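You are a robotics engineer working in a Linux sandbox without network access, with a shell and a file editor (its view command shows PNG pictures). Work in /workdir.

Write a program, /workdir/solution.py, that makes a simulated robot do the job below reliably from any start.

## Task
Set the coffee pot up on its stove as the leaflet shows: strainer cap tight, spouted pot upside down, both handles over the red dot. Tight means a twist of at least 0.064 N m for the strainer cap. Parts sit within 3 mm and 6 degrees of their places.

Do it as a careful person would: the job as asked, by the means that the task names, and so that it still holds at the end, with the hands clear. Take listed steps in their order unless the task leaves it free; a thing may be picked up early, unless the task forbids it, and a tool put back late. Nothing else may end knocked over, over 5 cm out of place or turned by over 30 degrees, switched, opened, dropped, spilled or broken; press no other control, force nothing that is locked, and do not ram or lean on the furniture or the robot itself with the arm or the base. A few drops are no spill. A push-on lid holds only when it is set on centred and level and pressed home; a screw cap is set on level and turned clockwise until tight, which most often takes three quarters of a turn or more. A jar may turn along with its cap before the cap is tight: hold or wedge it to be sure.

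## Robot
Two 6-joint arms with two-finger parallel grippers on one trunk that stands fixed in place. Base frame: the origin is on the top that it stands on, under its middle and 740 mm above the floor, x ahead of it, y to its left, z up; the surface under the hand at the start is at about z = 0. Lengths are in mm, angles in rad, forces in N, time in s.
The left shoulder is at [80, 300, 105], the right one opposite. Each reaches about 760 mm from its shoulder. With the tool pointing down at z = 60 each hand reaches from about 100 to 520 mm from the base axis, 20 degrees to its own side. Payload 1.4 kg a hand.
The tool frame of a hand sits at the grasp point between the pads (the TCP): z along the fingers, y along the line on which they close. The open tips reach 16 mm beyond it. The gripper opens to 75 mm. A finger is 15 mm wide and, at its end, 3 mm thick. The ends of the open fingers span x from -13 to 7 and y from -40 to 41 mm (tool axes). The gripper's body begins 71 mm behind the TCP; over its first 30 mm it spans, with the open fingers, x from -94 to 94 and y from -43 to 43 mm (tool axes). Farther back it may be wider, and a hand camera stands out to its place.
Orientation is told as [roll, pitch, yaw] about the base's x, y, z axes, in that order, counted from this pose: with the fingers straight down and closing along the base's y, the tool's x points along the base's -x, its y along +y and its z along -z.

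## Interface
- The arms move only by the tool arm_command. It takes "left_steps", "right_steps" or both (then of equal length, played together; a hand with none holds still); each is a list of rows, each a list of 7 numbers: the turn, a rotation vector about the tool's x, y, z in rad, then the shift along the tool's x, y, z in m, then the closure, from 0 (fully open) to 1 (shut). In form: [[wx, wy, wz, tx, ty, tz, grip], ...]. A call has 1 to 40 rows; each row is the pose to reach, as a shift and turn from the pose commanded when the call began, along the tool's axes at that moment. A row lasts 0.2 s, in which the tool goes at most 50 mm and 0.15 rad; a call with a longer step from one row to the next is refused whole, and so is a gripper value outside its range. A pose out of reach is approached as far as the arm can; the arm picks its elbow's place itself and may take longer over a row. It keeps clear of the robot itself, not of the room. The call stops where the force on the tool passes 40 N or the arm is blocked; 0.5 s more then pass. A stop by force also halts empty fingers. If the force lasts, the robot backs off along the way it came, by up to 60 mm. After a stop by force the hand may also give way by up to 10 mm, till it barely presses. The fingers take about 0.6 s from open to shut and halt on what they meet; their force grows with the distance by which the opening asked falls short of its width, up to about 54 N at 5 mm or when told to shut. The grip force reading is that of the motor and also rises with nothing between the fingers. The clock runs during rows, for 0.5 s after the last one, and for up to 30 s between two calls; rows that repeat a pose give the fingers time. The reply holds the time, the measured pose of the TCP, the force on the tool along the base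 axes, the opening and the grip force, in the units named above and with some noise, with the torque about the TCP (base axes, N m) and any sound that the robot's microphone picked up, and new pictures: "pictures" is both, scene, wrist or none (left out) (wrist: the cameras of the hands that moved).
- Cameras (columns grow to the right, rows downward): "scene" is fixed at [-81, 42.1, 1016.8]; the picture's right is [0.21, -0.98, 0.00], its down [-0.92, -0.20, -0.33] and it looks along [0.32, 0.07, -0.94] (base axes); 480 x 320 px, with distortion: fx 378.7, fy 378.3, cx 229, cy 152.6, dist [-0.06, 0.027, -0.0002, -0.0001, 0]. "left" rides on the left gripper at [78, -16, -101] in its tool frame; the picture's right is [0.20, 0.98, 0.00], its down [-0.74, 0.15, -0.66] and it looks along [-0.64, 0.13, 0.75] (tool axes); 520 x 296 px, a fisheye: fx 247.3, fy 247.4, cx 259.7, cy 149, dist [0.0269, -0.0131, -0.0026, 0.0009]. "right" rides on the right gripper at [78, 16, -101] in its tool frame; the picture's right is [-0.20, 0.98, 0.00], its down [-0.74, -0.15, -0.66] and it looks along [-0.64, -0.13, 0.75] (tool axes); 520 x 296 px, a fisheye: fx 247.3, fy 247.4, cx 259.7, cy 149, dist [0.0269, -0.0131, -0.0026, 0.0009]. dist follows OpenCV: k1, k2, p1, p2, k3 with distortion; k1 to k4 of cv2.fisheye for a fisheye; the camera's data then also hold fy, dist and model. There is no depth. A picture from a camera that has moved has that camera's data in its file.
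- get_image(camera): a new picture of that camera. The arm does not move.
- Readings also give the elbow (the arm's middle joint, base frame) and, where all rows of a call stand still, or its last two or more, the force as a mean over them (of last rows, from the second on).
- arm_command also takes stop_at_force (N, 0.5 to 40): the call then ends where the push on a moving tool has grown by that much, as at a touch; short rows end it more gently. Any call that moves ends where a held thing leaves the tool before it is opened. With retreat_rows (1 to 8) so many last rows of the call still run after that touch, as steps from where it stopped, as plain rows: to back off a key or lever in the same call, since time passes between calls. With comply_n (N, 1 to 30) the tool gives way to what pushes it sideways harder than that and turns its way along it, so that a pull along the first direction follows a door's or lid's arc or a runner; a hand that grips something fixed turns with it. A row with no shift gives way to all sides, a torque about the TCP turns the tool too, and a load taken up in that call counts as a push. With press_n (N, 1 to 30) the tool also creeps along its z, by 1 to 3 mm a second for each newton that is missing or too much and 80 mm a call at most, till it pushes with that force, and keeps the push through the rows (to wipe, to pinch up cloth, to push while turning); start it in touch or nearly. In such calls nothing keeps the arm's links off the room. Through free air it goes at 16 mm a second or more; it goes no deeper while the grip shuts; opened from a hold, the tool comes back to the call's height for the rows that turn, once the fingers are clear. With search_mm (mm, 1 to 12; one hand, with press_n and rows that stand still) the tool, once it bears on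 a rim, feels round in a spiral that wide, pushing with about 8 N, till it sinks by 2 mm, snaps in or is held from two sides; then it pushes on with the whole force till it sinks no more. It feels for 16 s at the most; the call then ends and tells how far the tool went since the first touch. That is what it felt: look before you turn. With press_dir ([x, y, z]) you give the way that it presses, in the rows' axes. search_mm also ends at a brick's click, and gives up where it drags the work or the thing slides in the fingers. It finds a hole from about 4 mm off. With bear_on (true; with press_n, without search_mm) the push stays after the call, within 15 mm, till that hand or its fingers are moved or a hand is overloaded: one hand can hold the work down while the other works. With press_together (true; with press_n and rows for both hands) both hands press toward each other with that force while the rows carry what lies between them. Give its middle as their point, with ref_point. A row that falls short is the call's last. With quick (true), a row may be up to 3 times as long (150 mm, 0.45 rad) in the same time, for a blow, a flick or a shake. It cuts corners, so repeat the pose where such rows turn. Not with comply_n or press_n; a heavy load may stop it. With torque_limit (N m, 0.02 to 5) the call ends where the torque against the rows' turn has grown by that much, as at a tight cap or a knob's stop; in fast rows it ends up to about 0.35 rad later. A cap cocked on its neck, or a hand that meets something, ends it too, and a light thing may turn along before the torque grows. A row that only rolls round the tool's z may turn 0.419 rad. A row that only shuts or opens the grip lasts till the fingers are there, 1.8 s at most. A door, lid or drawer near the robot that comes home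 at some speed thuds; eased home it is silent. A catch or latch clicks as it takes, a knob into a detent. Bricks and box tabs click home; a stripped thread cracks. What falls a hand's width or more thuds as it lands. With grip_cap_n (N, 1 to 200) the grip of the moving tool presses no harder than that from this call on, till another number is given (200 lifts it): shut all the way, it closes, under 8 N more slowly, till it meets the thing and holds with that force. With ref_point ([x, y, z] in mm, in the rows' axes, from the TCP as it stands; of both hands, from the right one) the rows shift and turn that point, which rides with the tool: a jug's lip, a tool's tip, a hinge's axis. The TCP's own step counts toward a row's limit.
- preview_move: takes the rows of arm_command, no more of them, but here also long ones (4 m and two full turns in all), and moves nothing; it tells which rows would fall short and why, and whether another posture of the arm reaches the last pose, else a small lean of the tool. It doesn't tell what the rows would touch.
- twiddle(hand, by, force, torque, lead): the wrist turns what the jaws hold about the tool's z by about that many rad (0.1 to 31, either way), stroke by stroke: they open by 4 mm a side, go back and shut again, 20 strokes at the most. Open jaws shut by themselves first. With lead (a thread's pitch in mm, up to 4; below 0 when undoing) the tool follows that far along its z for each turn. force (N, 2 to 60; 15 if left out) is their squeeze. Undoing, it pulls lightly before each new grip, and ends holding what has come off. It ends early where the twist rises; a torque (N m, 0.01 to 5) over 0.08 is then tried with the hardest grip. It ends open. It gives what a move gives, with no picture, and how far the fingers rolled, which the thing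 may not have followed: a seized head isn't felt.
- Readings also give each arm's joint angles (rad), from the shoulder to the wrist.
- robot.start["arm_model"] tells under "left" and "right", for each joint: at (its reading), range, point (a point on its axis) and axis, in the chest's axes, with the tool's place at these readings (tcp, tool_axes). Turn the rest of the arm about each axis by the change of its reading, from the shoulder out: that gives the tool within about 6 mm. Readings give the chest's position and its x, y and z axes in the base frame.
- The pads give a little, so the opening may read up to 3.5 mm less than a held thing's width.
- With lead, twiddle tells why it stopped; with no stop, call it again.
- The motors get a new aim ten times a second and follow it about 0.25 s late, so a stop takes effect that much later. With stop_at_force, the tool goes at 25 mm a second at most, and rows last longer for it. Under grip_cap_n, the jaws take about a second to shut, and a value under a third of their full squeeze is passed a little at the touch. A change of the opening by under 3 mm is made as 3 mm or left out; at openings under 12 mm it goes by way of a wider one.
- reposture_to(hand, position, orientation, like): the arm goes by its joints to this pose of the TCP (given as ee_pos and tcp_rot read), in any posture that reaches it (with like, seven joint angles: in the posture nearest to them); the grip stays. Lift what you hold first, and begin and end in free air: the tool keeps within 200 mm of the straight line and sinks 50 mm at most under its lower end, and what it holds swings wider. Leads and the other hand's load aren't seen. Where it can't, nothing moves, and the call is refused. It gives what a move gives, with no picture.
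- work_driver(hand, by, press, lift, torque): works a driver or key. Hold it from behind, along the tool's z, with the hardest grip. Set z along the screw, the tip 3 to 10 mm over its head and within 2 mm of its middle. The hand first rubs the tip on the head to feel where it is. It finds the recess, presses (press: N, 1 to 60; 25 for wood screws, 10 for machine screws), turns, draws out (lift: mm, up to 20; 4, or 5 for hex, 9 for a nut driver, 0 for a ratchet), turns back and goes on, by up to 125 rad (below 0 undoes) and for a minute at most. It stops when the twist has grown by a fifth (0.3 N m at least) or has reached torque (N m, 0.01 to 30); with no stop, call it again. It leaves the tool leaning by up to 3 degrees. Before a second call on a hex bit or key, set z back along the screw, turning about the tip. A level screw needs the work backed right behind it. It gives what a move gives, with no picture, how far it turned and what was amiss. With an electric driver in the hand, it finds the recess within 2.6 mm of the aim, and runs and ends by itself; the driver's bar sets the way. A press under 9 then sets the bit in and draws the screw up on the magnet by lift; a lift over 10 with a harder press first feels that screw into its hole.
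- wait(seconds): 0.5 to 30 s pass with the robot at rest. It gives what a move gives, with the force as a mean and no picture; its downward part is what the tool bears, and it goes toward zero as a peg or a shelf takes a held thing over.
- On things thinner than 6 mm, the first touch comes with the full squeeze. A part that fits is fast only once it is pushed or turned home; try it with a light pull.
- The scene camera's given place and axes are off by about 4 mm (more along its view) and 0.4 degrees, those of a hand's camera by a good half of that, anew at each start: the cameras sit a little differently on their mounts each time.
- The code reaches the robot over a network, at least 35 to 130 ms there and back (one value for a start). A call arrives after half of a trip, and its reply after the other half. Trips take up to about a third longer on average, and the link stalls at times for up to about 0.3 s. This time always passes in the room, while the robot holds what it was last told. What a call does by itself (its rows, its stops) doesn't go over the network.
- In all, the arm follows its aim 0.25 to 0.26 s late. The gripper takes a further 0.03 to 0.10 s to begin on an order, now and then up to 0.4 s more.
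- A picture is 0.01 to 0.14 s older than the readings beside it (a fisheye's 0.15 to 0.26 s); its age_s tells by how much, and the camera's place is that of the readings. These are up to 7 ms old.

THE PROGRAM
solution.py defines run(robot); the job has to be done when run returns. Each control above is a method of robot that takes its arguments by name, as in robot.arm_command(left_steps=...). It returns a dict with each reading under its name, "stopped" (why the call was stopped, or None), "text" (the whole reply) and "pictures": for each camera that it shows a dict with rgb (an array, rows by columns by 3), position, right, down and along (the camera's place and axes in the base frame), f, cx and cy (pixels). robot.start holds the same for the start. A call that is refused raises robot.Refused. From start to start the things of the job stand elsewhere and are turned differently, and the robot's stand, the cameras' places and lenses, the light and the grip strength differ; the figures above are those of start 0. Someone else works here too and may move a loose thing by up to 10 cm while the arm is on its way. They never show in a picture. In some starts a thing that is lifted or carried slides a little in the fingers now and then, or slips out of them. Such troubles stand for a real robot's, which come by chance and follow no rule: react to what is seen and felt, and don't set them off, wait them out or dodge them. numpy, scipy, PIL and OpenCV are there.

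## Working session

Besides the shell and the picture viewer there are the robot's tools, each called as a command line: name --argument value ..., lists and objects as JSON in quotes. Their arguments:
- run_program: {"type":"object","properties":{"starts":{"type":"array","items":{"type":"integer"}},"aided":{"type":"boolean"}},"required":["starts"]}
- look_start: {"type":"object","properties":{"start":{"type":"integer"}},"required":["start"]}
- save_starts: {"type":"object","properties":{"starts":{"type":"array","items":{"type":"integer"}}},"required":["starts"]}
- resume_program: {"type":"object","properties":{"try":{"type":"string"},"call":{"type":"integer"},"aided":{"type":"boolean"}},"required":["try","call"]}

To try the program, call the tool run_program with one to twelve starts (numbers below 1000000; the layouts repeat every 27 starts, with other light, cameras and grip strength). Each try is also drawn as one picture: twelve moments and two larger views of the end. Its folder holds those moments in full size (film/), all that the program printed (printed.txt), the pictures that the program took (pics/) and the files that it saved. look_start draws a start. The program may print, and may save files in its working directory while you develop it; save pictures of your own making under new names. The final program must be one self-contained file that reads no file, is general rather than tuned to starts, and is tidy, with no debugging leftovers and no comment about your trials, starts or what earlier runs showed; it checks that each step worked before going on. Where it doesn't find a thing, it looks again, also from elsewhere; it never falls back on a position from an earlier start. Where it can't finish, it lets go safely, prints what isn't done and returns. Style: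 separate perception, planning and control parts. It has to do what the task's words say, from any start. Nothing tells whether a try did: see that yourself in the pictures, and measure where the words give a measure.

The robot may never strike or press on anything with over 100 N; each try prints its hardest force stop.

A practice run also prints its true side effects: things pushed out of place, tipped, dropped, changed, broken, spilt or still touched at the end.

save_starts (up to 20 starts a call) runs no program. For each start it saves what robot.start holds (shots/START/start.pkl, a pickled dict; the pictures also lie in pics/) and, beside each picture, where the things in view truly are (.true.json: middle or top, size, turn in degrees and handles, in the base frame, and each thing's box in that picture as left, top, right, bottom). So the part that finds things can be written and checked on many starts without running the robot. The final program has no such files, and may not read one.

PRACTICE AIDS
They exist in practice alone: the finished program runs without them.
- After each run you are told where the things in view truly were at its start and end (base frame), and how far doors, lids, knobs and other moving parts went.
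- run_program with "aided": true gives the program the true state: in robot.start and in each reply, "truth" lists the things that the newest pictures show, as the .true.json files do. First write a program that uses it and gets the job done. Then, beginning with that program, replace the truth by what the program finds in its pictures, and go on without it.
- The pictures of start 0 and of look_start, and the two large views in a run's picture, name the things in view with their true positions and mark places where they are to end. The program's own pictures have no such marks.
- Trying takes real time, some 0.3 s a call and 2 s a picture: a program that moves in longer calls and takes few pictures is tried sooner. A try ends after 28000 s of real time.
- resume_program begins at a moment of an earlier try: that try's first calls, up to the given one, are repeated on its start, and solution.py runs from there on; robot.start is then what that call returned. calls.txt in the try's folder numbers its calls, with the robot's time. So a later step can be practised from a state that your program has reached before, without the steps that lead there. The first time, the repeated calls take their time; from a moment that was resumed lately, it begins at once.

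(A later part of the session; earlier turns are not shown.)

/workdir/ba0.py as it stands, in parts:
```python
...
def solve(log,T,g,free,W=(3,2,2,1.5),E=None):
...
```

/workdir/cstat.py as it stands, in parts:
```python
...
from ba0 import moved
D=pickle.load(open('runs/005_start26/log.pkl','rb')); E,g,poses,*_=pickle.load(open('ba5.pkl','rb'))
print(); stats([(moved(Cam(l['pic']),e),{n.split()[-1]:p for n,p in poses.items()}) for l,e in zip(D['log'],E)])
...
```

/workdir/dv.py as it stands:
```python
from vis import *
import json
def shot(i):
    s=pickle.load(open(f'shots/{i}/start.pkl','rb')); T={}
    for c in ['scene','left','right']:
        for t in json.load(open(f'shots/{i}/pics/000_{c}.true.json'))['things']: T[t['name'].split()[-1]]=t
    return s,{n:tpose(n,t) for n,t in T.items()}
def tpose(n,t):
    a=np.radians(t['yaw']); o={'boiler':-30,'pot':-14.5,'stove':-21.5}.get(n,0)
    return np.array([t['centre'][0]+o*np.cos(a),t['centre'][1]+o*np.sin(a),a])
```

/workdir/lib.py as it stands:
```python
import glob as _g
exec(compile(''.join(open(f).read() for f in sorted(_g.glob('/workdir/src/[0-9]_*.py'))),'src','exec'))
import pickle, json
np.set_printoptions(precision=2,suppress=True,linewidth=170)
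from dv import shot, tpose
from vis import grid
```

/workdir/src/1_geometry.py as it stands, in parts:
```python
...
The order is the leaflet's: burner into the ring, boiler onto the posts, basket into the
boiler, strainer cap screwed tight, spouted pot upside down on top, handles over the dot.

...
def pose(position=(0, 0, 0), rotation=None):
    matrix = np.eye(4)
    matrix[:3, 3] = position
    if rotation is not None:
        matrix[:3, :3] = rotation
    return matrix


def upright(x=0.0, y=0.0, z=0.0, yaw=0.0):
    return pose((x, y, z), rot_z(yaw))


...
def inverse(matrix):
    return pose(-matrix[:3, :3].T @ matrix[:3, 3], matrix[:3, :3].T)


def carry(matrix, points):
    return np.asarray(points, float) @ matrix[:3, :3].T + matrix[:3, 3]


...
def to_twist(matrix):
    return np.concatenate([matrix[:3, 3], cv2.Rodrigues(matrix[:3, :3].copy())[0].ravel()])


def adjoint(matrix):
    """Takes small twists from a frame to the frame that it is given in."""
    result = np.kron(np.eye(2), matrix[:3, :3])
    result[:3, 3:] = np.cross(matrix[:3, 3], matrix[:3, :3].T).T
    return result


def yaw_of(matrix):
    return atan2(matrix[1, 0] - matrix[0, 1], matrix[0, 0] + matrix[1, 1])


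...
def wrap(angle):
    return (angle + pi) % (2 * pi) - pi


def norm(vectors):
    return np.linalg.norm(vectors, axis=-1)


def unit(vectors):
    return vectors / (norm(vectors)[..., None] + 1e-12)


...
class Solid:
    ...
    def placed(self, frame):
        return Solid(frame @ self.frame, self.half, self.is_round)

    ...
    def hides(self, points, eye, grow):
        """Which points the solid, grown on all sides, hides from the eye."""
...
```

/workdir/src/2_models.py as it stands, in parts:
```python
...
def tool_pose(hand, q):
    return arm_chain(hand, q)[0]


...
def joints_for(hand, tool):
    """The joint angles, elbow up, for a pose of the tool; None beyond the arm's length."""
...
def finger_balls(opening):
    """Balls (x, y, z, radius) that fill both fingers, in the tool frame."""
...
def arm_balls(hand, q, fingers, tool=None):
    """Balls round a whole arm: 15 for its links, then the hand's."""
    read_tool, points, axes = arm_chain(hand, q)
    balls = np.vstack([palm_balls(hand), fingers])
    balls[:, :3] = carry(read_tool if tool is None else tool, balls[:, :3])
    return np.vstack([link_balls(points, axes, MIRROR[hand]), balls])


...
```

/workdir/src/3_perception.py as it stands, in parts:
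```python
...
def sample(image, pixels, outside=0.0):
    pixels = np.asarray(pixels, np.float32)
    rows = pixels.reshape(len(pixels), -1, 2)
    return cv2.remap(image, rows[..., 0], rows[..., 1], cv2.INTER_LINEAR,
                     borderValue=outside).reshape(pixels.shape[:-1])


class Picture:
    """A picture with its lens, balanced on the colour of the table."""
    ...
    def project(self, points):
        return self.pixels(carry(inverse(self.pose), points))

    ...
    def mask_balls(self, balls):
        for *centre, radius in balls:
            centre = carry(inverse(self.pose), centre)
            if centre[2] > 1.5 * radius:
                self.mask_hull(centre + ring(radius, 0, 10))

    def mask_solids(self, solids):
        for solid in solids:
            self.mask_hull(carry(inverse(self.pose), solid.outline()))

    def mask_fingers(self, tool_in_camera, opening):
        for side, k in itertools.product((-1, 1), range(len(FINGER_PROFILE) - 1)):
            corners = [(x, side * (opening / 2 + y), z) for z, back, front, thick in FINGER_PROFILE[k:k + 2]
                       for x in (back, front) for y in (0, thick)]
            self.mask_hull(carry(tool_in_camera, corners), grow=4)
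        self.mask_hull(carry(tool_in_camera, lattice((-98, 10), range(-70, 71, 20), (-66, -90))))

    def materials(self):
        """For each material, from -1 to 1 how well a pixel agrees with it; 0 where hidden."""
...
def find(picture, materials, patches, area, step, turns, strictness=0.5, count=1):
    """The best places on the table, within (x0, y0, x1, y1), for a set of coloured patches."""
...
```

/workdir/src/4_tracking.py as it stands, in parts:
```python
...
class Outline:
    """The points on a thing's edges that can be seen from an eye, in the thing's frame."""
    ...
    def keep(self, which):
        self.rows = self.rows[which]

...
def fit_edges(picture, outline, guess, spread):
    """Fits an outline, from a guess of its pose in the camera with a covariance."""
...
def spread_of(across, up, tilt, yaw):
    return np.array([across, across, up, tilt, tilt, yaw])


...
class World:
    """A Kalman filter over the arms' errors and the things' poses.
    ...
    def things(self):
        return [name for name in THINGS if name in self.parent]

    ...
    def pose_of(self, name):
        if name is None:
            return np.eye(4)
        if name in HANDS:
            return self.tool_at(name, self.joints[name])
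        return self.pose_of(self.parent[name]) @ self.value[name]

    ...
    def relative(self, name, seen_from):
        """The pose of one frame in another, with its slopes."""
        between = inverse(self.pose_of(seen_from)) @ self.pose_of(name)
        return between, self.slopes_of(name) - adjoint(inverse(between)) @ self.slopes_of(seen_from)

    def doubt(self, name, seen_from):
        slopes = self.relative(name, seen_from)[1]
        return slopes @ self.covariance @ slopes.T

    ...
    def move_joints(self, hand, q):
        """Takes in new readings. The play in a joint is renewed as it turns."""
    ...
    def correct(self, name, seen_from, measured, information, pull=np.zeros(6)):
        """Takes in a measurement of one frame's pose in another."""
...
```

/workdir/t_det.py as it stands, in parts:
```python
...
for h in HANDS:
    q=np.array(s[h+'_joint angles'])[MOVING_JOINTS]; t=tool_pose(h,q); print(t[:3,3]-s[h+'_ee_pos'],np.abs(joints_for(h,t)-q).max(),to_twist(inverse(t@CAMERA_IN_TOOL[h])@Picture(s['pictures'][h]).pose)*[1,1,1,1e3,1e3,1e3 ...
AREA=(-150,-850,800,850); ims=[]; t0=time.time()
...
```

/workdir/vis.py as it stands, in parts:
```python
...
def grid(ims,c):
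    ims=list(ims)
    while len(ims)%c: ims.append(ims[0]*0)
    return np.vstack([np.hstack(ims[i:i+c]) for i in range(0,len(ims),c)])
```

```bash
cd /workdir && cat > src/5_eyes.py <<'EOF'
# ======================================================================================
# Perception: from pictures to the estimate
# ======================================================================================

ON_TABLE = spread_of(1, 0.05, 0.0005, 0.02)
ANYWHERE_ON_TABLE = spread_of(60, 0.05, 0.0005, 0.6)


class Eyes:
    """Keeps the estimate up to date from pictures."""

    def __init__(self, world):
        self.world = world
        self.opening = dict.fromkeys(HANDS, FULL_OPENING)
        self.wood = {}
        self.fixtures = MAST + ARM_STANDS

    def balls_of(self, hand):
        return arm_balls(hand, self.world.joints[hand], finger_balls(self.opening[hand]), self.world.pose_of(hand))

    def solids_of(self, name):
        frame = self.world.pose_of(name)
        return [solid.placed(frame) for solid in THINGS[name].solids]

    def prepare(self, camera, data):
        """The picture, with what the robot and the fixtures hide marked in it."""
        picture = Picture(data, self.wood.get(camera))
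        self.wood[camera] = picture.wood
        if camera in HANDS:
            self.world.move_joints(camera, joints_for(camera, picture.pose @ inverse(CAMERA_IN_TOOL[camera])))
            picture.pose = self.world.pose_of((camera, "camera"))
            picture.mask_fingers(inverse(self.world.value[camera, "camera"]), self.opening[camera])
        else:
            for hand in HANDS:
                picture.mask_balls(self.balls_of(hand))
            picture.mask_solids(self.fixtures)
        return picture

    def outline_of(self, name, picture, in_camera):
        """The thing's edges that nothing hides."""
        eye = inverse(in_camera)[:3, 3]
        outline = Outline(THINGS[name].edges, eye)
        points = carry(picture.pose @ in_camera, outline.points)
        is_hidden = sample(picture.usable, picture.project(points)) < 0.5 if len(points) else np.zeros(0, bool)
        for solid in THINGS[name].solids:
            is_hidden |= solid.hides(outline.points, eye, -1.5)
        for other in set(self.world.things()) - {name}:
            for solid in self.solids_of(other):
                is_hidden |= solid.hides(points, picture.pose[:3, 3], 0.5)
        outline.keep(~is_hidden)
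        return outline

    def fit(self, name, picture, guess, spread):
        outline = self.outline_of(name, picture, guess)
        if len(outline.points) < 12 or norm(guess[:3, 3]) > 450:
            return None
        return fit_edges(picture, outline, guess, spread)

    def follow(self, hand, picture, name):
        """Fits a thing about where it is expected. None if it is not in view, else whether it is there."""
        camera = (hand, "camera")
        picture.pose = self.world.pose_of(camera)
        fit = self.fit(name, picture, self.world.relative(name, camera)[0], self.world.doubt(name, camera))
        if fit is None:
            return None
        is_there = fit.support > 0.5 and fit.surprise < 40
        if is_there:
            self.world.correct(name, camera, fit.pose, fit.information, fit.pull)
        return is_there

    def seek(self, hand, picture, name, reach=130):
        """Searches the table round a thing's last place for it, and fits it there."""
        world, camera, thing = self.world, (hand, "camera"), THINGS[name]
        picture.pose = world.pose_of(camera)
        x, y = world.pose_of(name)[:2, 3]
        for found in find(picture, picture.materials(), thing.patches, (x - reach, y - reach, x + reach, y + reach),
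                          3, 60 if thing.has_yaw else 1, count=3):
            place = upright(found.x, found.y, 0, found.yaw if thing.has_yaw else yaw_of(world.pose_of(name)))
            if found.score < 0.2 or self.is_taken(place, name):
                continue
            guess = inverse(picture.pose) @ place
            fit = self.fit(name, picture, guess, self.spread_after_find(name, camera, guess))
            if fit and fit.support > 0.55:
                miss = to_twist(inverse(world.relative(name, camera)[0]) @ fit.pose)
                expected = world.doubt(name, camera) + np.diag(spread_of(0.5, 2, 0.03, 0.03) ** 2)
                if miss @ np.linalg.solve(expected, miss) > 16:
                    world.put(name, None, place, ANYWHERE_ON_TABLE)
                world.correct(name, camera, fit.pose, fit.information, fit.pull)
                return True
        return False

    def is_taken(self, place, name):
        return any(norm((self.world.pose_of(other) - place)[:2, 3]) < 40
                   for other in self.world.things() if other != name and self.world.parent[other] is None)

    def spread_after_find(self, name, camera, guess):
        """What stays in doubt once it is known where in the picture a thing shows."""
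        top = pose((0, 0, THINGS[name].patches[0][1][0, 2]))
        ray = inverse(guess @ top)[:3, 3]
        across = (np.eye(3) - np.outer(unit(ray), unit(ray))) @ adjoint(inverse(top))[:3]
        information = across.T @ across / 3 ** 2 + np.diag([0, 0, 0, 0, 0, 1 / 0.08 ** 2])
        spread = self.world.doubt(name, camera) + np.diag(ANYWHERE_ON_TABLE ** 2)
        return np.linalg.solve(np.eye(6) + spread @ information, spread)


EOF
cat > t_trk.py <<'EOF'
from lib import *
import time,sys
D=pickle.load(open('runs/005_start26/log.pkl','rb')); T=D['truth']; T['strainer cap']['centre']=[253,300,6]; log=D['log']
T={n.split()[-1]:tpose(n.split()[-1],t) for n,t in T.items()}
E=[]
for l in log:
    h=l['hand']; q=np.array(l['q'])[MOVING_JOINTS]; t=tool_pose(h,q); c=Picture(l['pic']).pose@inverse(CAMERA_IN_TOOL[h])
    E.append(np.r_[MIRROR[h],t[:3,:3].T@(c[:3,3]-l['p']),to_twist(inverse(t)@c)*[1,1,1,1e3,1e3,1e3]])
E=np.array(E)
for m in (-1,1): print(E[E[:,0]==m].mean(0),E[E[:,0]==m].std(0))
w=World(); e=Eyes(w); rng=np.random.default_rng(int(sys.argv[1]))
for h in HANDS: w.move_joints(h,np.array(D['start'][h+'_joint angles'])[MOVING_JOINTS])
for n in THINGS: w.put(n,None,upright(*(T[n][:2]+rng.normal(0,5,2)),0,T[n][2]+rng.normal(0,.07)),spread_of(8,.05,.0005,.1))
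of=e.fit; last=[None]
def fit(*a):
    last[0]=of(*a); return last[0]
e.fit=fit
for l in log:
    t0=time.time(); h=l['hand']; n=l['name'].split()[-1]; p=e.prepare(h,l['pic']); out='%s %-7s'%(h[0],n)
    for k in [n]+[k for k in THINGS if k!=n]:
        dbt=np.sqrt(np.diag(w.doubt(k,(h,'camera')))[:3].sum())
        if k==n and dbt>8: r=e.seek(h,p,k); out+=' SEEK'
        elif dbt>8: continue
        else: r=e.follow(h,p,k)
        f=last[0]
        if r is not None: out+=' | %s%s d%.1f'%(k[:3],'' if r else ' FAIL',dbt)+(' s%.2f n%d x%.0f'%(f.support,f.count,f.surprise) if f else '')
    print(out,'%.2fs'%(time.time()-t0))
for n in THINGS: print(n,w.pose_of(n)[:2,3]-T[n][:2],np.degrees(wrap(yaw_of(w.pose_of(n))-T[n][2])))
for k,v in w.value.items():
    if isinstance(k,tuple): print(k,v*1000 if v.ndim==1 else to_twist(inverse(CAMERA_IN_TOOL[k[0]] if k[1]=='camera' else pose(FOOT[k[0]]))@v)*[1,1,1,1e3,1e3,1e3],np.sqrt(np.diag(w.covariance)[w.slot[k]])*(1000 if v.ndim==1 else np.array([1,1,1,1e3,1e3,1e3])))
EOF
python3 t_trk.py 0
```

```text
[-1.     0.226 -0.257  0.068  0.212 -0.252 -0.023  0.341 -0.01   1.602] [0.    0.32  0.191 0.203 0.423 0.217 0.259 0.785 0.994 1.012]
[ 1.    -0.216 -0.165 -0.338 -0.282 -0.109 -0.311  0.164 -0.237  0.637] [0.    0.41  0.517 0.194 0.477 0.541 0.203 0.862 0.907 0.774]
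l cap     SEEK | cap d29.2 s1.00 n26 x0 0.08s
l cap     | cap d4.3 s0.80 n40 x5 0.04s
l cap     | cap d2.7 s0.89 n55 x7 0.03s
l cap     | cap d2.4 s0.64 n64 x12 0.03s
l cap     | cap d1.6 s0.88 n52 x1 0.03s
l cap     | cap d2.6 s0.72 n47 x2 0.03s
l cap     | cap d3.5 s0.85 n47 x3 0.03s
l cap     | cap d2.7 s0.88 n51 x8 0.03s
l boiler  SEEK | boi d14.0 s0.92 n79 x6 | cap d3.4 s0.95 n44 x2 0.07s
l boiler  | boi d1.4 s0.97 n88 x5 | cap d1.0 s0.88 n64 x7 0.04s
l boiler  | boi d1.1 s0.89 n76 x5 0.03s
l boiler  | boi d1.5 s0.91 n85 x5 | cap d0.9 s1.00 n47 x7 0.04s
l boiler  | boi d1.1 s0.94 n71 x2 0.03s
l boiler  | boi d2.1 s0.95 n64 x2 | cap d1.1 s1.00 n53 x0 0.04s
l boiler  | boi d2.4 s0.74 n76 x2 | cap d1.1 s0.78 n64 x1 0.05s
l boiler  | boi d1.8 s0.61 n88 x12 0.03s
l stove   SEEK | sto d13.9 s0.95 n120 x2 | boi d2.2 s1.00 n19 x1 0.07s
l stove   | sto d1.5 s0.88 n89 x3 | boi d0.8 s0.82 n76 x2 | cap d0.9 s0.92 n64 x3 0.05s
l stove   | sto d1.1 s0.97 n96 x4 0.03s
l stove   | sto d1.7 s0.96 n89 x3 0.04s
l stove   | sto d1.1 s0.93 n116 x5 0.04s
l stove   | sto d2.0 s0.97 n119 x2 | boi d0.6 s0.84 n32 x3 0.05s
l stove   | sto d2.3 s0.97 n121 x2 | boi d0.5 s0.86 n42 x5 0.04s
l stove   | sto d2.5 s0.93 n122 x2 | boi d0.5 s0.84 n50 x6 0.05s
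l stove   | sto d2.4 s0.96 n114 x2 | boi d0.5 s0.94 n64 x1 0.04s
l stove   | sto d1.6 s0.98 n126 x1 | boi d0.5 s0.75 n24 x12 0.05s
r pot     SEEK | pot d30.7 s0.93 n80 x2 0.06s
r pot     | pot d4.0 s0.82 n76 x5 0.03s
r pot     | pot d2.3 s0.92 n64 x1 0.03s
r pot     | pot d2.4 s0.87 n87 x2 0.03s
r pot     | pot d1.6 s0.88 n64 x2 0.03s
r pot     | pot d2.7 s0.94 n64 x1 0.03s
r pot     | pot d3.7 s0.92 n88 x4 0.03s
r pot     | pot d3.0 s0.89 n64 x4 0.03s
r basket  SEEK | bas d14.6 s0.94 n63 x4 0.04s
r basket  | bas d1.7 s0.93 n61 x0 0.03s
r basket  | bas d1.3 s0.95 n64 x4 | pot d3.0 s0.94 n52 x5 0.04s
r basket  | bas d1.8 s1.00 n60 x0 0.03s
r basket  | bas d1.2 s1.00 n63 x2 0.03s
r basket  | bas d2.3 s0.96 n67 x1 0.03s
r basket  | bas d2.7 s0.93 n69 x1 0.03s
r basket  | bas d2.7 s0.67 n69 x1 0.03s
r basket  | bas d2.6 s0.96 n69 x1 0.03s
r basket  | bas d1.8 s0.68 n69 x3 | pot d1.8 s1.00 n11 x1 0.04s
r burner  SEEK | bur d14.4 s1.00 n32 x1 0.04s
r burner  | bur d2.2 s1.00 n32 x0 0.03s
r burner  | bur d1.5 s1.00 n32 x0 | bas d2.1 s0.88 n33 x5 0.04s
r burner  | bur d2.1 s1.00 n32 x0 0.03s
r burner  | bur d1.5 s1.00 n32 x1 0.03s
r burner  | bur d2.1 s1.00 n32 x3 0.03s
r burner  | bur d2.3 s1.00 n32 x1 0.03s
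r burner  | bur d2.5 s1.00 n32 x1 | bas d1.3 s0.78 n18 x10 0.04s
r burner  | bur d2.6 s1.00 n32 x2 0.03s
r burner  | bur d1.9 s1.00 n32 x0 | bas d1.2 s0.65 n65 x3 0.04s
r stove   SEEK | sto FAIL d8.7 | bur d2.7 s1.00 n32 x1 0.05s
r stove   SEEK | sto d8.6 s0.98 n113 x5 | boi FAIL d0.7 s0.48 n21 x6 0.08s
r stove   | sto d1.2 s0.89 n87 x1 | bur d1.5 s1.00 n19 x1 | boi d0.7 s1.00 n38 x9 | bas d0.9 s0.83 n70 x3 | cap d0.8 s0.80 n64 x3 0.07s
r stove   | sto d1.9 s0.89 n111 x2 | boi d0.7 s0.61 n74 x11 | cap d0.8 s0.97 n64 x4 0.06s
r stove   | sto d1.1 s0.98 n125 x3 | bur d0.7 s1.00 n22 x0 | boi d0.5 s0.87 n60 x4 0.06s
r stove   | sto d2.0 s1.00 n78 x1 | bur d0.7 s1.00 n32 x1 | boi d0.6 s0.62 n76 x2 | cap d0.7 s0.70 n30 x0 0.06s
r stove   | sto d2.0 s1.00 n86 x0 | bur d0.6 s1.00 n32 x1 | boi d0.5 s0.69 n87 x1 0.05s
r stove   | sto d2.2 s0.99 n85 x0 | bur d0.6 s1.00 n32 x1 | boi FAIL d0.6 s0.35 n17 x0 0.05s
r stove   | sto d2.4 s0.97 n111 x4 | bur d0.7 s1.00 n32 x0 | boi d0.5 s0.85 n54 x3 0.05s
r stove   | sto d1.6 s0.98 n81 x1 | bur d0.7 s1.00 n30 x0 | boi d0.5 s1.00 n32 x0 | bas d0.6 s0.70 n70 x0 | cap d0.6 s0.83 n64 x0 0.06s
stove [ 1.789 -0.486] 0.6312620584421725
burner [2.23  1.482] 1.4502508798365186
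boiler [-0.455  1.195] 0.7804465010084898
basket [ 5.058 -0.262] 0.16574580880725343
cap [-3.043  3.387] -4.996980066160384
pot [ 7.633 -3.26 ] 1.546755978356048
('left', 'base') [  1.416   4.094   0.954  17.762 -10.625   2.639] [ 3.01   2.258  2.151  2.367  2.072 11.187]
('left', 'camera') [ 1.818 -3.303  1.194  3.235  3.612  1.324] [0.51  0.575 0.443 1.173 2.643 3.021]
('left', 'offset') [-15.989 -10.095  -5.612   6.996 -17.725  72.636] [12.802  5.713 12.981  8.816  1.604  4.238]
('left', 'play') [ 1.217  0.058 -0.717 -1.621 -0.311  5.496] [1.321 1.444 1.268 2.078 2.348 2.288]
('left', 'gain') [-1.259  0.201  4.62  -0.13  -0.554  2.352] [2.113 2.954 2.461 2.865 2.685 1.268]
('left', 'sag') [ 0.     1.088  1.578  1.723  1.222 -0.086] [ 0.     0.683  2.278  4.523  7.11  10.   ]
('right', 'base') [ -6.584  -6.106   0.578  -0.133 -10.755   3.491] [ 2.933  2.256  1.89   1.631  1.506 11.185]
('right', 'camera') [ 1.247 -1.321 -1.364 -0.15  -2.459 -2.853] [0.493 0.577 0.449 1.203 2.589 2.962]
('right', 'offset') [ 21.784   6.386 -34.671 -54.313   5.345 -32.79 ] [12.709  5.185 13.337  6.783  1.351  4.13 ]
('right', 'play') [-0.081  0.143  1.682 -4.403 -0.766  0.851] [1.372 1.207 1.313 1.883 2.184 1.94 ]
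('right', 'gain') [-0.044 -0.071  3.807  1.23  -0.174 -2.537] [1.974 2.949 2.42  2.824 2.657 1.266]
('right', 'sag') [ 0.     0.913  5.075 -3.03   0.152 -0.034] [ 0.     0.584  2.344  4.341  6.669 10.   ]
```

```bash
cd /workdir && cat runs/007_start26/printed.txt | cut -c1-190; cat runs/007_start26/calls.txt | head -8
```

```text
go 1.2 pos [0.9 0.1 1.5] err [0.9 0.1 1.5] [-0.14  0.24 -0.07] dq [ -3.   7. -12.  10.  -5.  -4.] F [1.5 1.3 0.8] 
wait 2.3 pos [0.8 0.  1.4] err [0.8 0.  1.4] [-0.24  0.25 -0.11] dq [ -3.   7. -12.  10.  -5.  -4.] F [1.5 1.  1.5] 
wait 3.4 pos [ 0.7 -0.1  1.3] err [ 0.7 -0.1  1.3] [-0.24  0.25 -0.11] dq [ -3.   7. -12.  10.  -5.  -4.] F [1.9 0.  1.9] 
wait 4.5 pos [ 0.7 -0.1  1.3] err [ 0.7 -0.1  1.3] [-0.12  0.36 -0.06] dq [ -3.   7. -12.  10.  -5.  -4.] F [ 1.4 -0.3  1.7] 
wait 5.5 pos [ 0.7 -0.1  1.2] err [ 0.7 -0.1  1.2] [-0.12  0.36 -0.06] dq [ -3.   7. -12.  10.  -5.  -4.] F [2.5 0.2 1.9] 
wait5 11.1 pos [ 0.3 -0.1  1. ] err [ 0.3 -0.1  1. ] [-0.12  0.36 -0.12] dq [ -3.   7. -10.  10.  -5.  -4.] F [1.4 1.4 1.2] 
ax0 1 11.9 pos [ 0.3 -0.4  1. ] err [-0.7 -0.4  1. ] [-0.12  0.36 -0.06] dq [-0.  3. -7. 11. -5. -1.] F [-0.1  1.  -0.6] 
ax0 2 12.8 pos [ 0.3 -0.3  0.9] err [-1.7 -0.3  0.9] [-0.12  0.36 -0.06] dq [ 0. -0. -4. 11. -5. -1.] F [-0.7  0.4 -0.1] 
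ax0 3 13.6 pos [ 0.4 -0.1  0.8] err [-2.6 -0.1  0.8] [-0.12  0.36 -0.06] dq [-1. -4. -1. 10. -5.  0.] F [-0.9  0.7 -1.7] 
ax0 4 14.6 pos [1.5 0.  0.3] err [-2.5  0.   0.3] [-0.23  0.37 -0.11] dq [-0. -5.  2.  8. -6. -1.] F [ 1.7 -0.7  2.2] 
ax0 6 15.4 pos [2.  0.4 0.1] err [-4.   0.4  0.1] [-0.23  0.37  0.01] dq [ -1. -10.   9.   9.  -4.  -0.] F [-1.7  0.2 -1.2] 
ax0 8 16.2 pos [ 2.9  0.2 -2.1] err [-5.1  0.2 -2.1] [-0.1   0.64  0.05] dq [ 0. -8. 15.  5. -5.  1.] F [-3.4  0.6 -2.1] 
ax0 7 17.0 pos [ 2.8 -0.2 -2. ] err [-4.2 -0.2 -2. ] [-0.1   0.64 -0.06] dq [ 2. -5. 12.  5. -4.  3.] F [-1.9  0.5 -0.7] 
ax0 6 17.8 pos [ 2.8 -0.3 -1.9] err [-3.2 -0.3 -1.9] [-0.1   0.64 -0.06] dq [ 1. -1.  9.  4. -4.  2.] F [-0.4  0.9 -1. ] 
ax0 5 18.6 pos [ 2.7 -0.3 -1.9] err [-2.3 -0.3 -1.9] [-0.1   0.64 -0.06] dq [ 0.  1.  6.  4. -4.  1.] F [-0.3 -0.3 -0.2] 
ax0 4 19.4 pos [ 2.8 -0.3 -1.7] err [-1.2 -0.3 -1.7] [-0.1   0.64 -0.06] dq [-0.  4.  2.  3. -4.  1.] F [1.2 0.3 0.2] 
ax0 2 20.2 pos [ 2.4 -0.4 -0.8] err [ 0.4 -0.4 -0.8] [-0.12  0.36 -0.12] dq [ 0.  7. -4.  4. -5. -1.] F [3.9 0.2 4. ] 
ax0 0 21.0 pos [ 1.4 -0.5  0.1] err [ 1.4 -0.5  0.1] [-0.25  0.14 -0.17] dq [-1.  8. -7.  3. -5. -2.] F [ 4.8 -0.1  2.9] 
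ax1 1 21.8 pos [ 1.  -0.1 -0.4] err [ 1.  -1.1 -0.4] [-0.24  0.25 -0.05] dq [ 1.  8. -6.  3. -4.  2.] F [ 3.2 -0.8  1.4] 
ax1 2 22.6 pos [ 0.6  0.7 -1.2] err [ 0.6 -1.3 -1.2] [-0.22  0.48  0.01] dq [ 0.  9. -5.  3. -4.  3.] F [ 1.2 -0.4  0.8] 
ax1 3 23.4 pos [ 0.6  1.6 -0.5] err [ 0.6 -1.4 -0.5] [-0.12  0.36 -0.01] dq [ 3.  7. -3.  3. -3.  4.] F [ 2.3 -2.3  1.5] 
ax1 4 24.2 pos [ 0.7  2.5 -0.6] err [ 0.7 -1.5 -0.6] [-0.08  0.24  0.01] dq [ 3.  8. -4.  3. -2.  3.] F [ 2.5 -1.   1.4] 
ax1 6 25.0 pos [ 0.8  4.5 -1.2] err [ 0.8 -1.5 -1.2] [0.03 0.34 0.  ] dq [ 5.  9. -4.  1.  1.  5.] F [ 1.9 -0.6 -0.1] 
ax1 8 25.9 pos [ 0.9  6.6 -0.7] err [ 0.9 -1.4 -0.7] [0.14 0.33 0.16] dq [ 6.  8. -5.  1.  4.  7.] F [ 2.6 -0.2  1.5] 
ax1 7 26.6 pos [ 0.9  6.6 -0.7] err [ 0.9 -0.4 -0.7] [0.14 0.33 0.16] dq [ 2.  8. -4.  1.  3.  4.] F [ 2.4 -0.7  1.4] 
ax1 6 27.5 pos [ 0.8  5.8 -0.8] err [ 0.8 -0.2 -0.8] [0.14 0.33 0.04] dq [ 1.  7. -4.  1.  1.  2.] F [ 1.8 -0.5 -0.8] 
ax1 5 28.3 pos [ 0.7  5.4 -0.8] err [ 0.7  0.4 -0.8] [ 0.14  0.33 -0.07] dq [-0.  7. -3.  1. -0. -1.] F [ 2.2 -0.7  1.2] 
ax1 4 29.1 pos [ 0.7  5.  -0.8] err [ 0.7  1.  -0.8] [ 0.14  0.33 -0.13] dq [-4.  6. -3.  1. -2. -5.] F [1.5 0.6 1.3] 
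ax1 2 29.9 pos [ 0.4  3.  -0.7] err [ 0.4  1.  -0.7] [ 0.04  0.34 -0.29] dq [-3.  5. -2.  1. -2. -7.] F [0.7 1.2 0.2] 
ax1 0 30.7 pos [ 0.2  1.  -0.8] err [ 0.2  1.  -0.8] [-0.07  0.35 -0.33] dq [-5.  3. -0.  1. -5. -9.] F [-0.5  1.3 -1. ] 
ax2 1 31.5 pos [-0.1  0.5 -0.9] err [-0.1  0.5 -1.9] [-0.07  0.35 -0.33] dq [-3.  3.  4. -3. -5. -7.] F [ 0.3  2.2 -0.2] 
ax2 2 32.3 pos [-0.1  0.6 -0.8] err [-0.1  0.6 -2.8] [-0.08  0.24 -0.33] dq [-3.  3.  7. -4. -5. -7.] F [ 0.9  0.1 -1.8] 
ax2 3 33.1 pos [-0.2  0.6 -0.8] err [-0.2  0.6 -3.8] [-0.07  0.35 -0.27] dq [-3.  2. 11. -8. -5. -7.] F [-0.7  0.6 -2.1] 
ax2 4 33.9 pos [-0.1  0.6 -0.7] err [-0.1  0.6 -4.7] [-0.07  0.35 -0.27] dq [ -3.   2.  16. -12.  -5.  -7.] F [-0.3  0.6 -2.6] 
ax2 6 34.7 pos [-0.2  0.7  1.2] err [-0.2  0.7 -4.8] [-0.07  0.35 -0.27] dq [ -3.   1.  18. -13.  -5.  -7.] F [-0.9  0.6 -2.6] 
ax2 8 35.5 pos [-0.3  0.5  3.5] err [-0.3  0.5 -4.5] [-0.08  0.24 -0.33] dq [ -3.   0.  17. -12.  -5.  -7.] F [-0.5  0.8 -0.7] 
ax2 7 36.3 pos [-0.3  0.5  3.5] err [-0.3  0.5 -3.5] [-0.08  0.24 -0.33] dq [-3.  1. 13. -8. -5. -7.] F [1.5 1.2 0.3] 
ax2 6 37.1 pos [-0.3  0.5  3.5] err [-0.3  0.5 -2.5] [-0.08  0.24 -0.33] dq [-3.  1.  8. -4. -5. -7.] F [1.9 0.3 1.7] 
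ax2 5 37.9 pos [-0.3  0.3  3.4] err [-0.3  0.3 -1.6] [-0.08  0.24 -0.33] dq [-3.  1.  4. -0. -5. -7.] F [0.6 0.3 1.2] 
ax2 4 38.7 pos [-0.3  0.4  3.5] err [-0.3  0.4 -0.5] [-0.08  0.24 -0.33] dq [-3.  2. -0.  2. -5. -7.] F [ 3.  -1.   3.4] 
ax2 2 39.5 pos [-0.2  0.3  2.9] err [-0.2  0.3  0.9] [-0.08  0.24 -0.33] dq [-3.  3. -6.  7. -5. -7.] F [3.2 0.2 2.3] 
ax2 0 40.4 pos [-0.7  0.5 -0.3] err [-0.7  0.5 -0.3] [-0.06  0.47 -0.33] dq [-3.  3. -1.  6. -5. -7.] F [2.9 0.7 0.7] 
z20 42.2 pos [-0.4  0.5 17.1] err [-0.4  0.5 -2.9] [-0.22 -0.04 -0.37] dq [ -3.  -6.  17. -12.  -5.  -7.] F [-2.2  0.6 -1.9] 
z0 44.0 pos [-0.3  0.1  0.7] err [-0.3  0.1  0.7] [-0.12  0.36 -0.24] dq [-1.  3. -5.  8. -5. -5.] F [1.8 0.  2.3] 
z-20 45.8 pos [ -0.3  -0.2 -19.6] err [-0.3 -0.2  0.4] [-0.16  0.48 -0.26] dq [-1.  5. -8.  9. -5. -4.] F [ 1.8 -0.1  3.2] 
z-40 47.6 pos [ -0.4   0.  -39.9] err [-0.4  0.   0.1] [-0.12  0.36 -0.24] dq [-1.  3. -4.  7. -5. -4.] F [ 2.5 -0.1  1.7] 
z-60 49.4 pos [ -0.3  -0.4 -57.3] err [-0.3 -0.4  2.7] [-0.24 -0.26 -0.26] dq [-1. -6. -6.  7. -5. -4.] F [-1.3  0.4  1.1] 
z-30 51.2 pos [ -1.1   0.3 -35. ] err [-1.1  0.3 -5. ] [-0.1   0.59 -0.24] dq [ -1.   5.  16. -11.  -5.  -5.] F [-2.6  1.2 -2.4] 
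z0 53.0 pos [-0.6  0.1 -4.7] err [-0.6  0.1 -4.7] [-0.12  0.36 -0.24] dq [ -3.   1.  18. -13.  -5.  -5.] F [-1.  -0.1 -1.5] 
off 54.0 pos [ 0.1  8.3 -3.7] err [ 1.23 -1.41 -2.76] [0.17 0.1  0.07] dq [  7.   7.   5. -10.   4.   7.] F [ 3.1 -1.3  0.7] 
dither 59.6 pos [-0.6  0.  -1.5] err [-0.6  0.  -1.5] [ 0.05  0.46 -0.06] dq [-0.  3.  2.  3. -0.  0.] F [-0.1 -0.2 -0.6] 
off 60.6 pos [ 9.  11.  -6.5] err [-5.    0.36 -2.04] [0.19 0.84 0.16] dq [ 2. -8. 13. 11.  4.  4.] F [-3.7  0.3 -1.9] 
dither 66.2 pos [ 0.6 -0.2  0.3] err [ 0.6 -0.2  0.3] [-0.03 -0.29  0.11] dq [ 2. -2.  2. -4.  2.  3.] F [ 1.2 -0.7  1.8] 
off 67.2 pos [-0.4  9.9 -1.1] err [ 1.55 -0.56 -1.02] [0.37 0.02 0.27] dq [ 5.  5. -1. -4.  9.  8.] F [ 2.2 -0.4  1.3] 
dither 72.8 pos [-1.5 -0.5 -1.6] err [-1.5 -0.5 -1.6] [0.05 0.46 0.06] dq [ 2.  1.  4.  3. -0.  2.] F [0.3 0.  0.7] 
1 1.2 s reposture_to
2 2.3 s wait
3 3.4 s wait
4 4.5 s wait
5 5.5 s wait
6 11.1 s wait
7 11.9 s arm_command
8 12.8 s arm_command
```

```bash
cd /workdir && cat > t_v.py <<'EOF'
from lib import *
import vis
D=pickle.load(open('runs/005_start26/log.pkl','rb')); T=D['truth']; T['strainer cap']['centre']=[253,300,6]; log=D['log']
ims=[log[i]['pic']['rgb'][...,::-1] for i in (8,11,14,26,29,32,34,40,44,47,3,19)]
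cv2.imwrite('v/a.png',grid(ims,3))
EOF
python3 t_v.py
```

```text
(no output)
```

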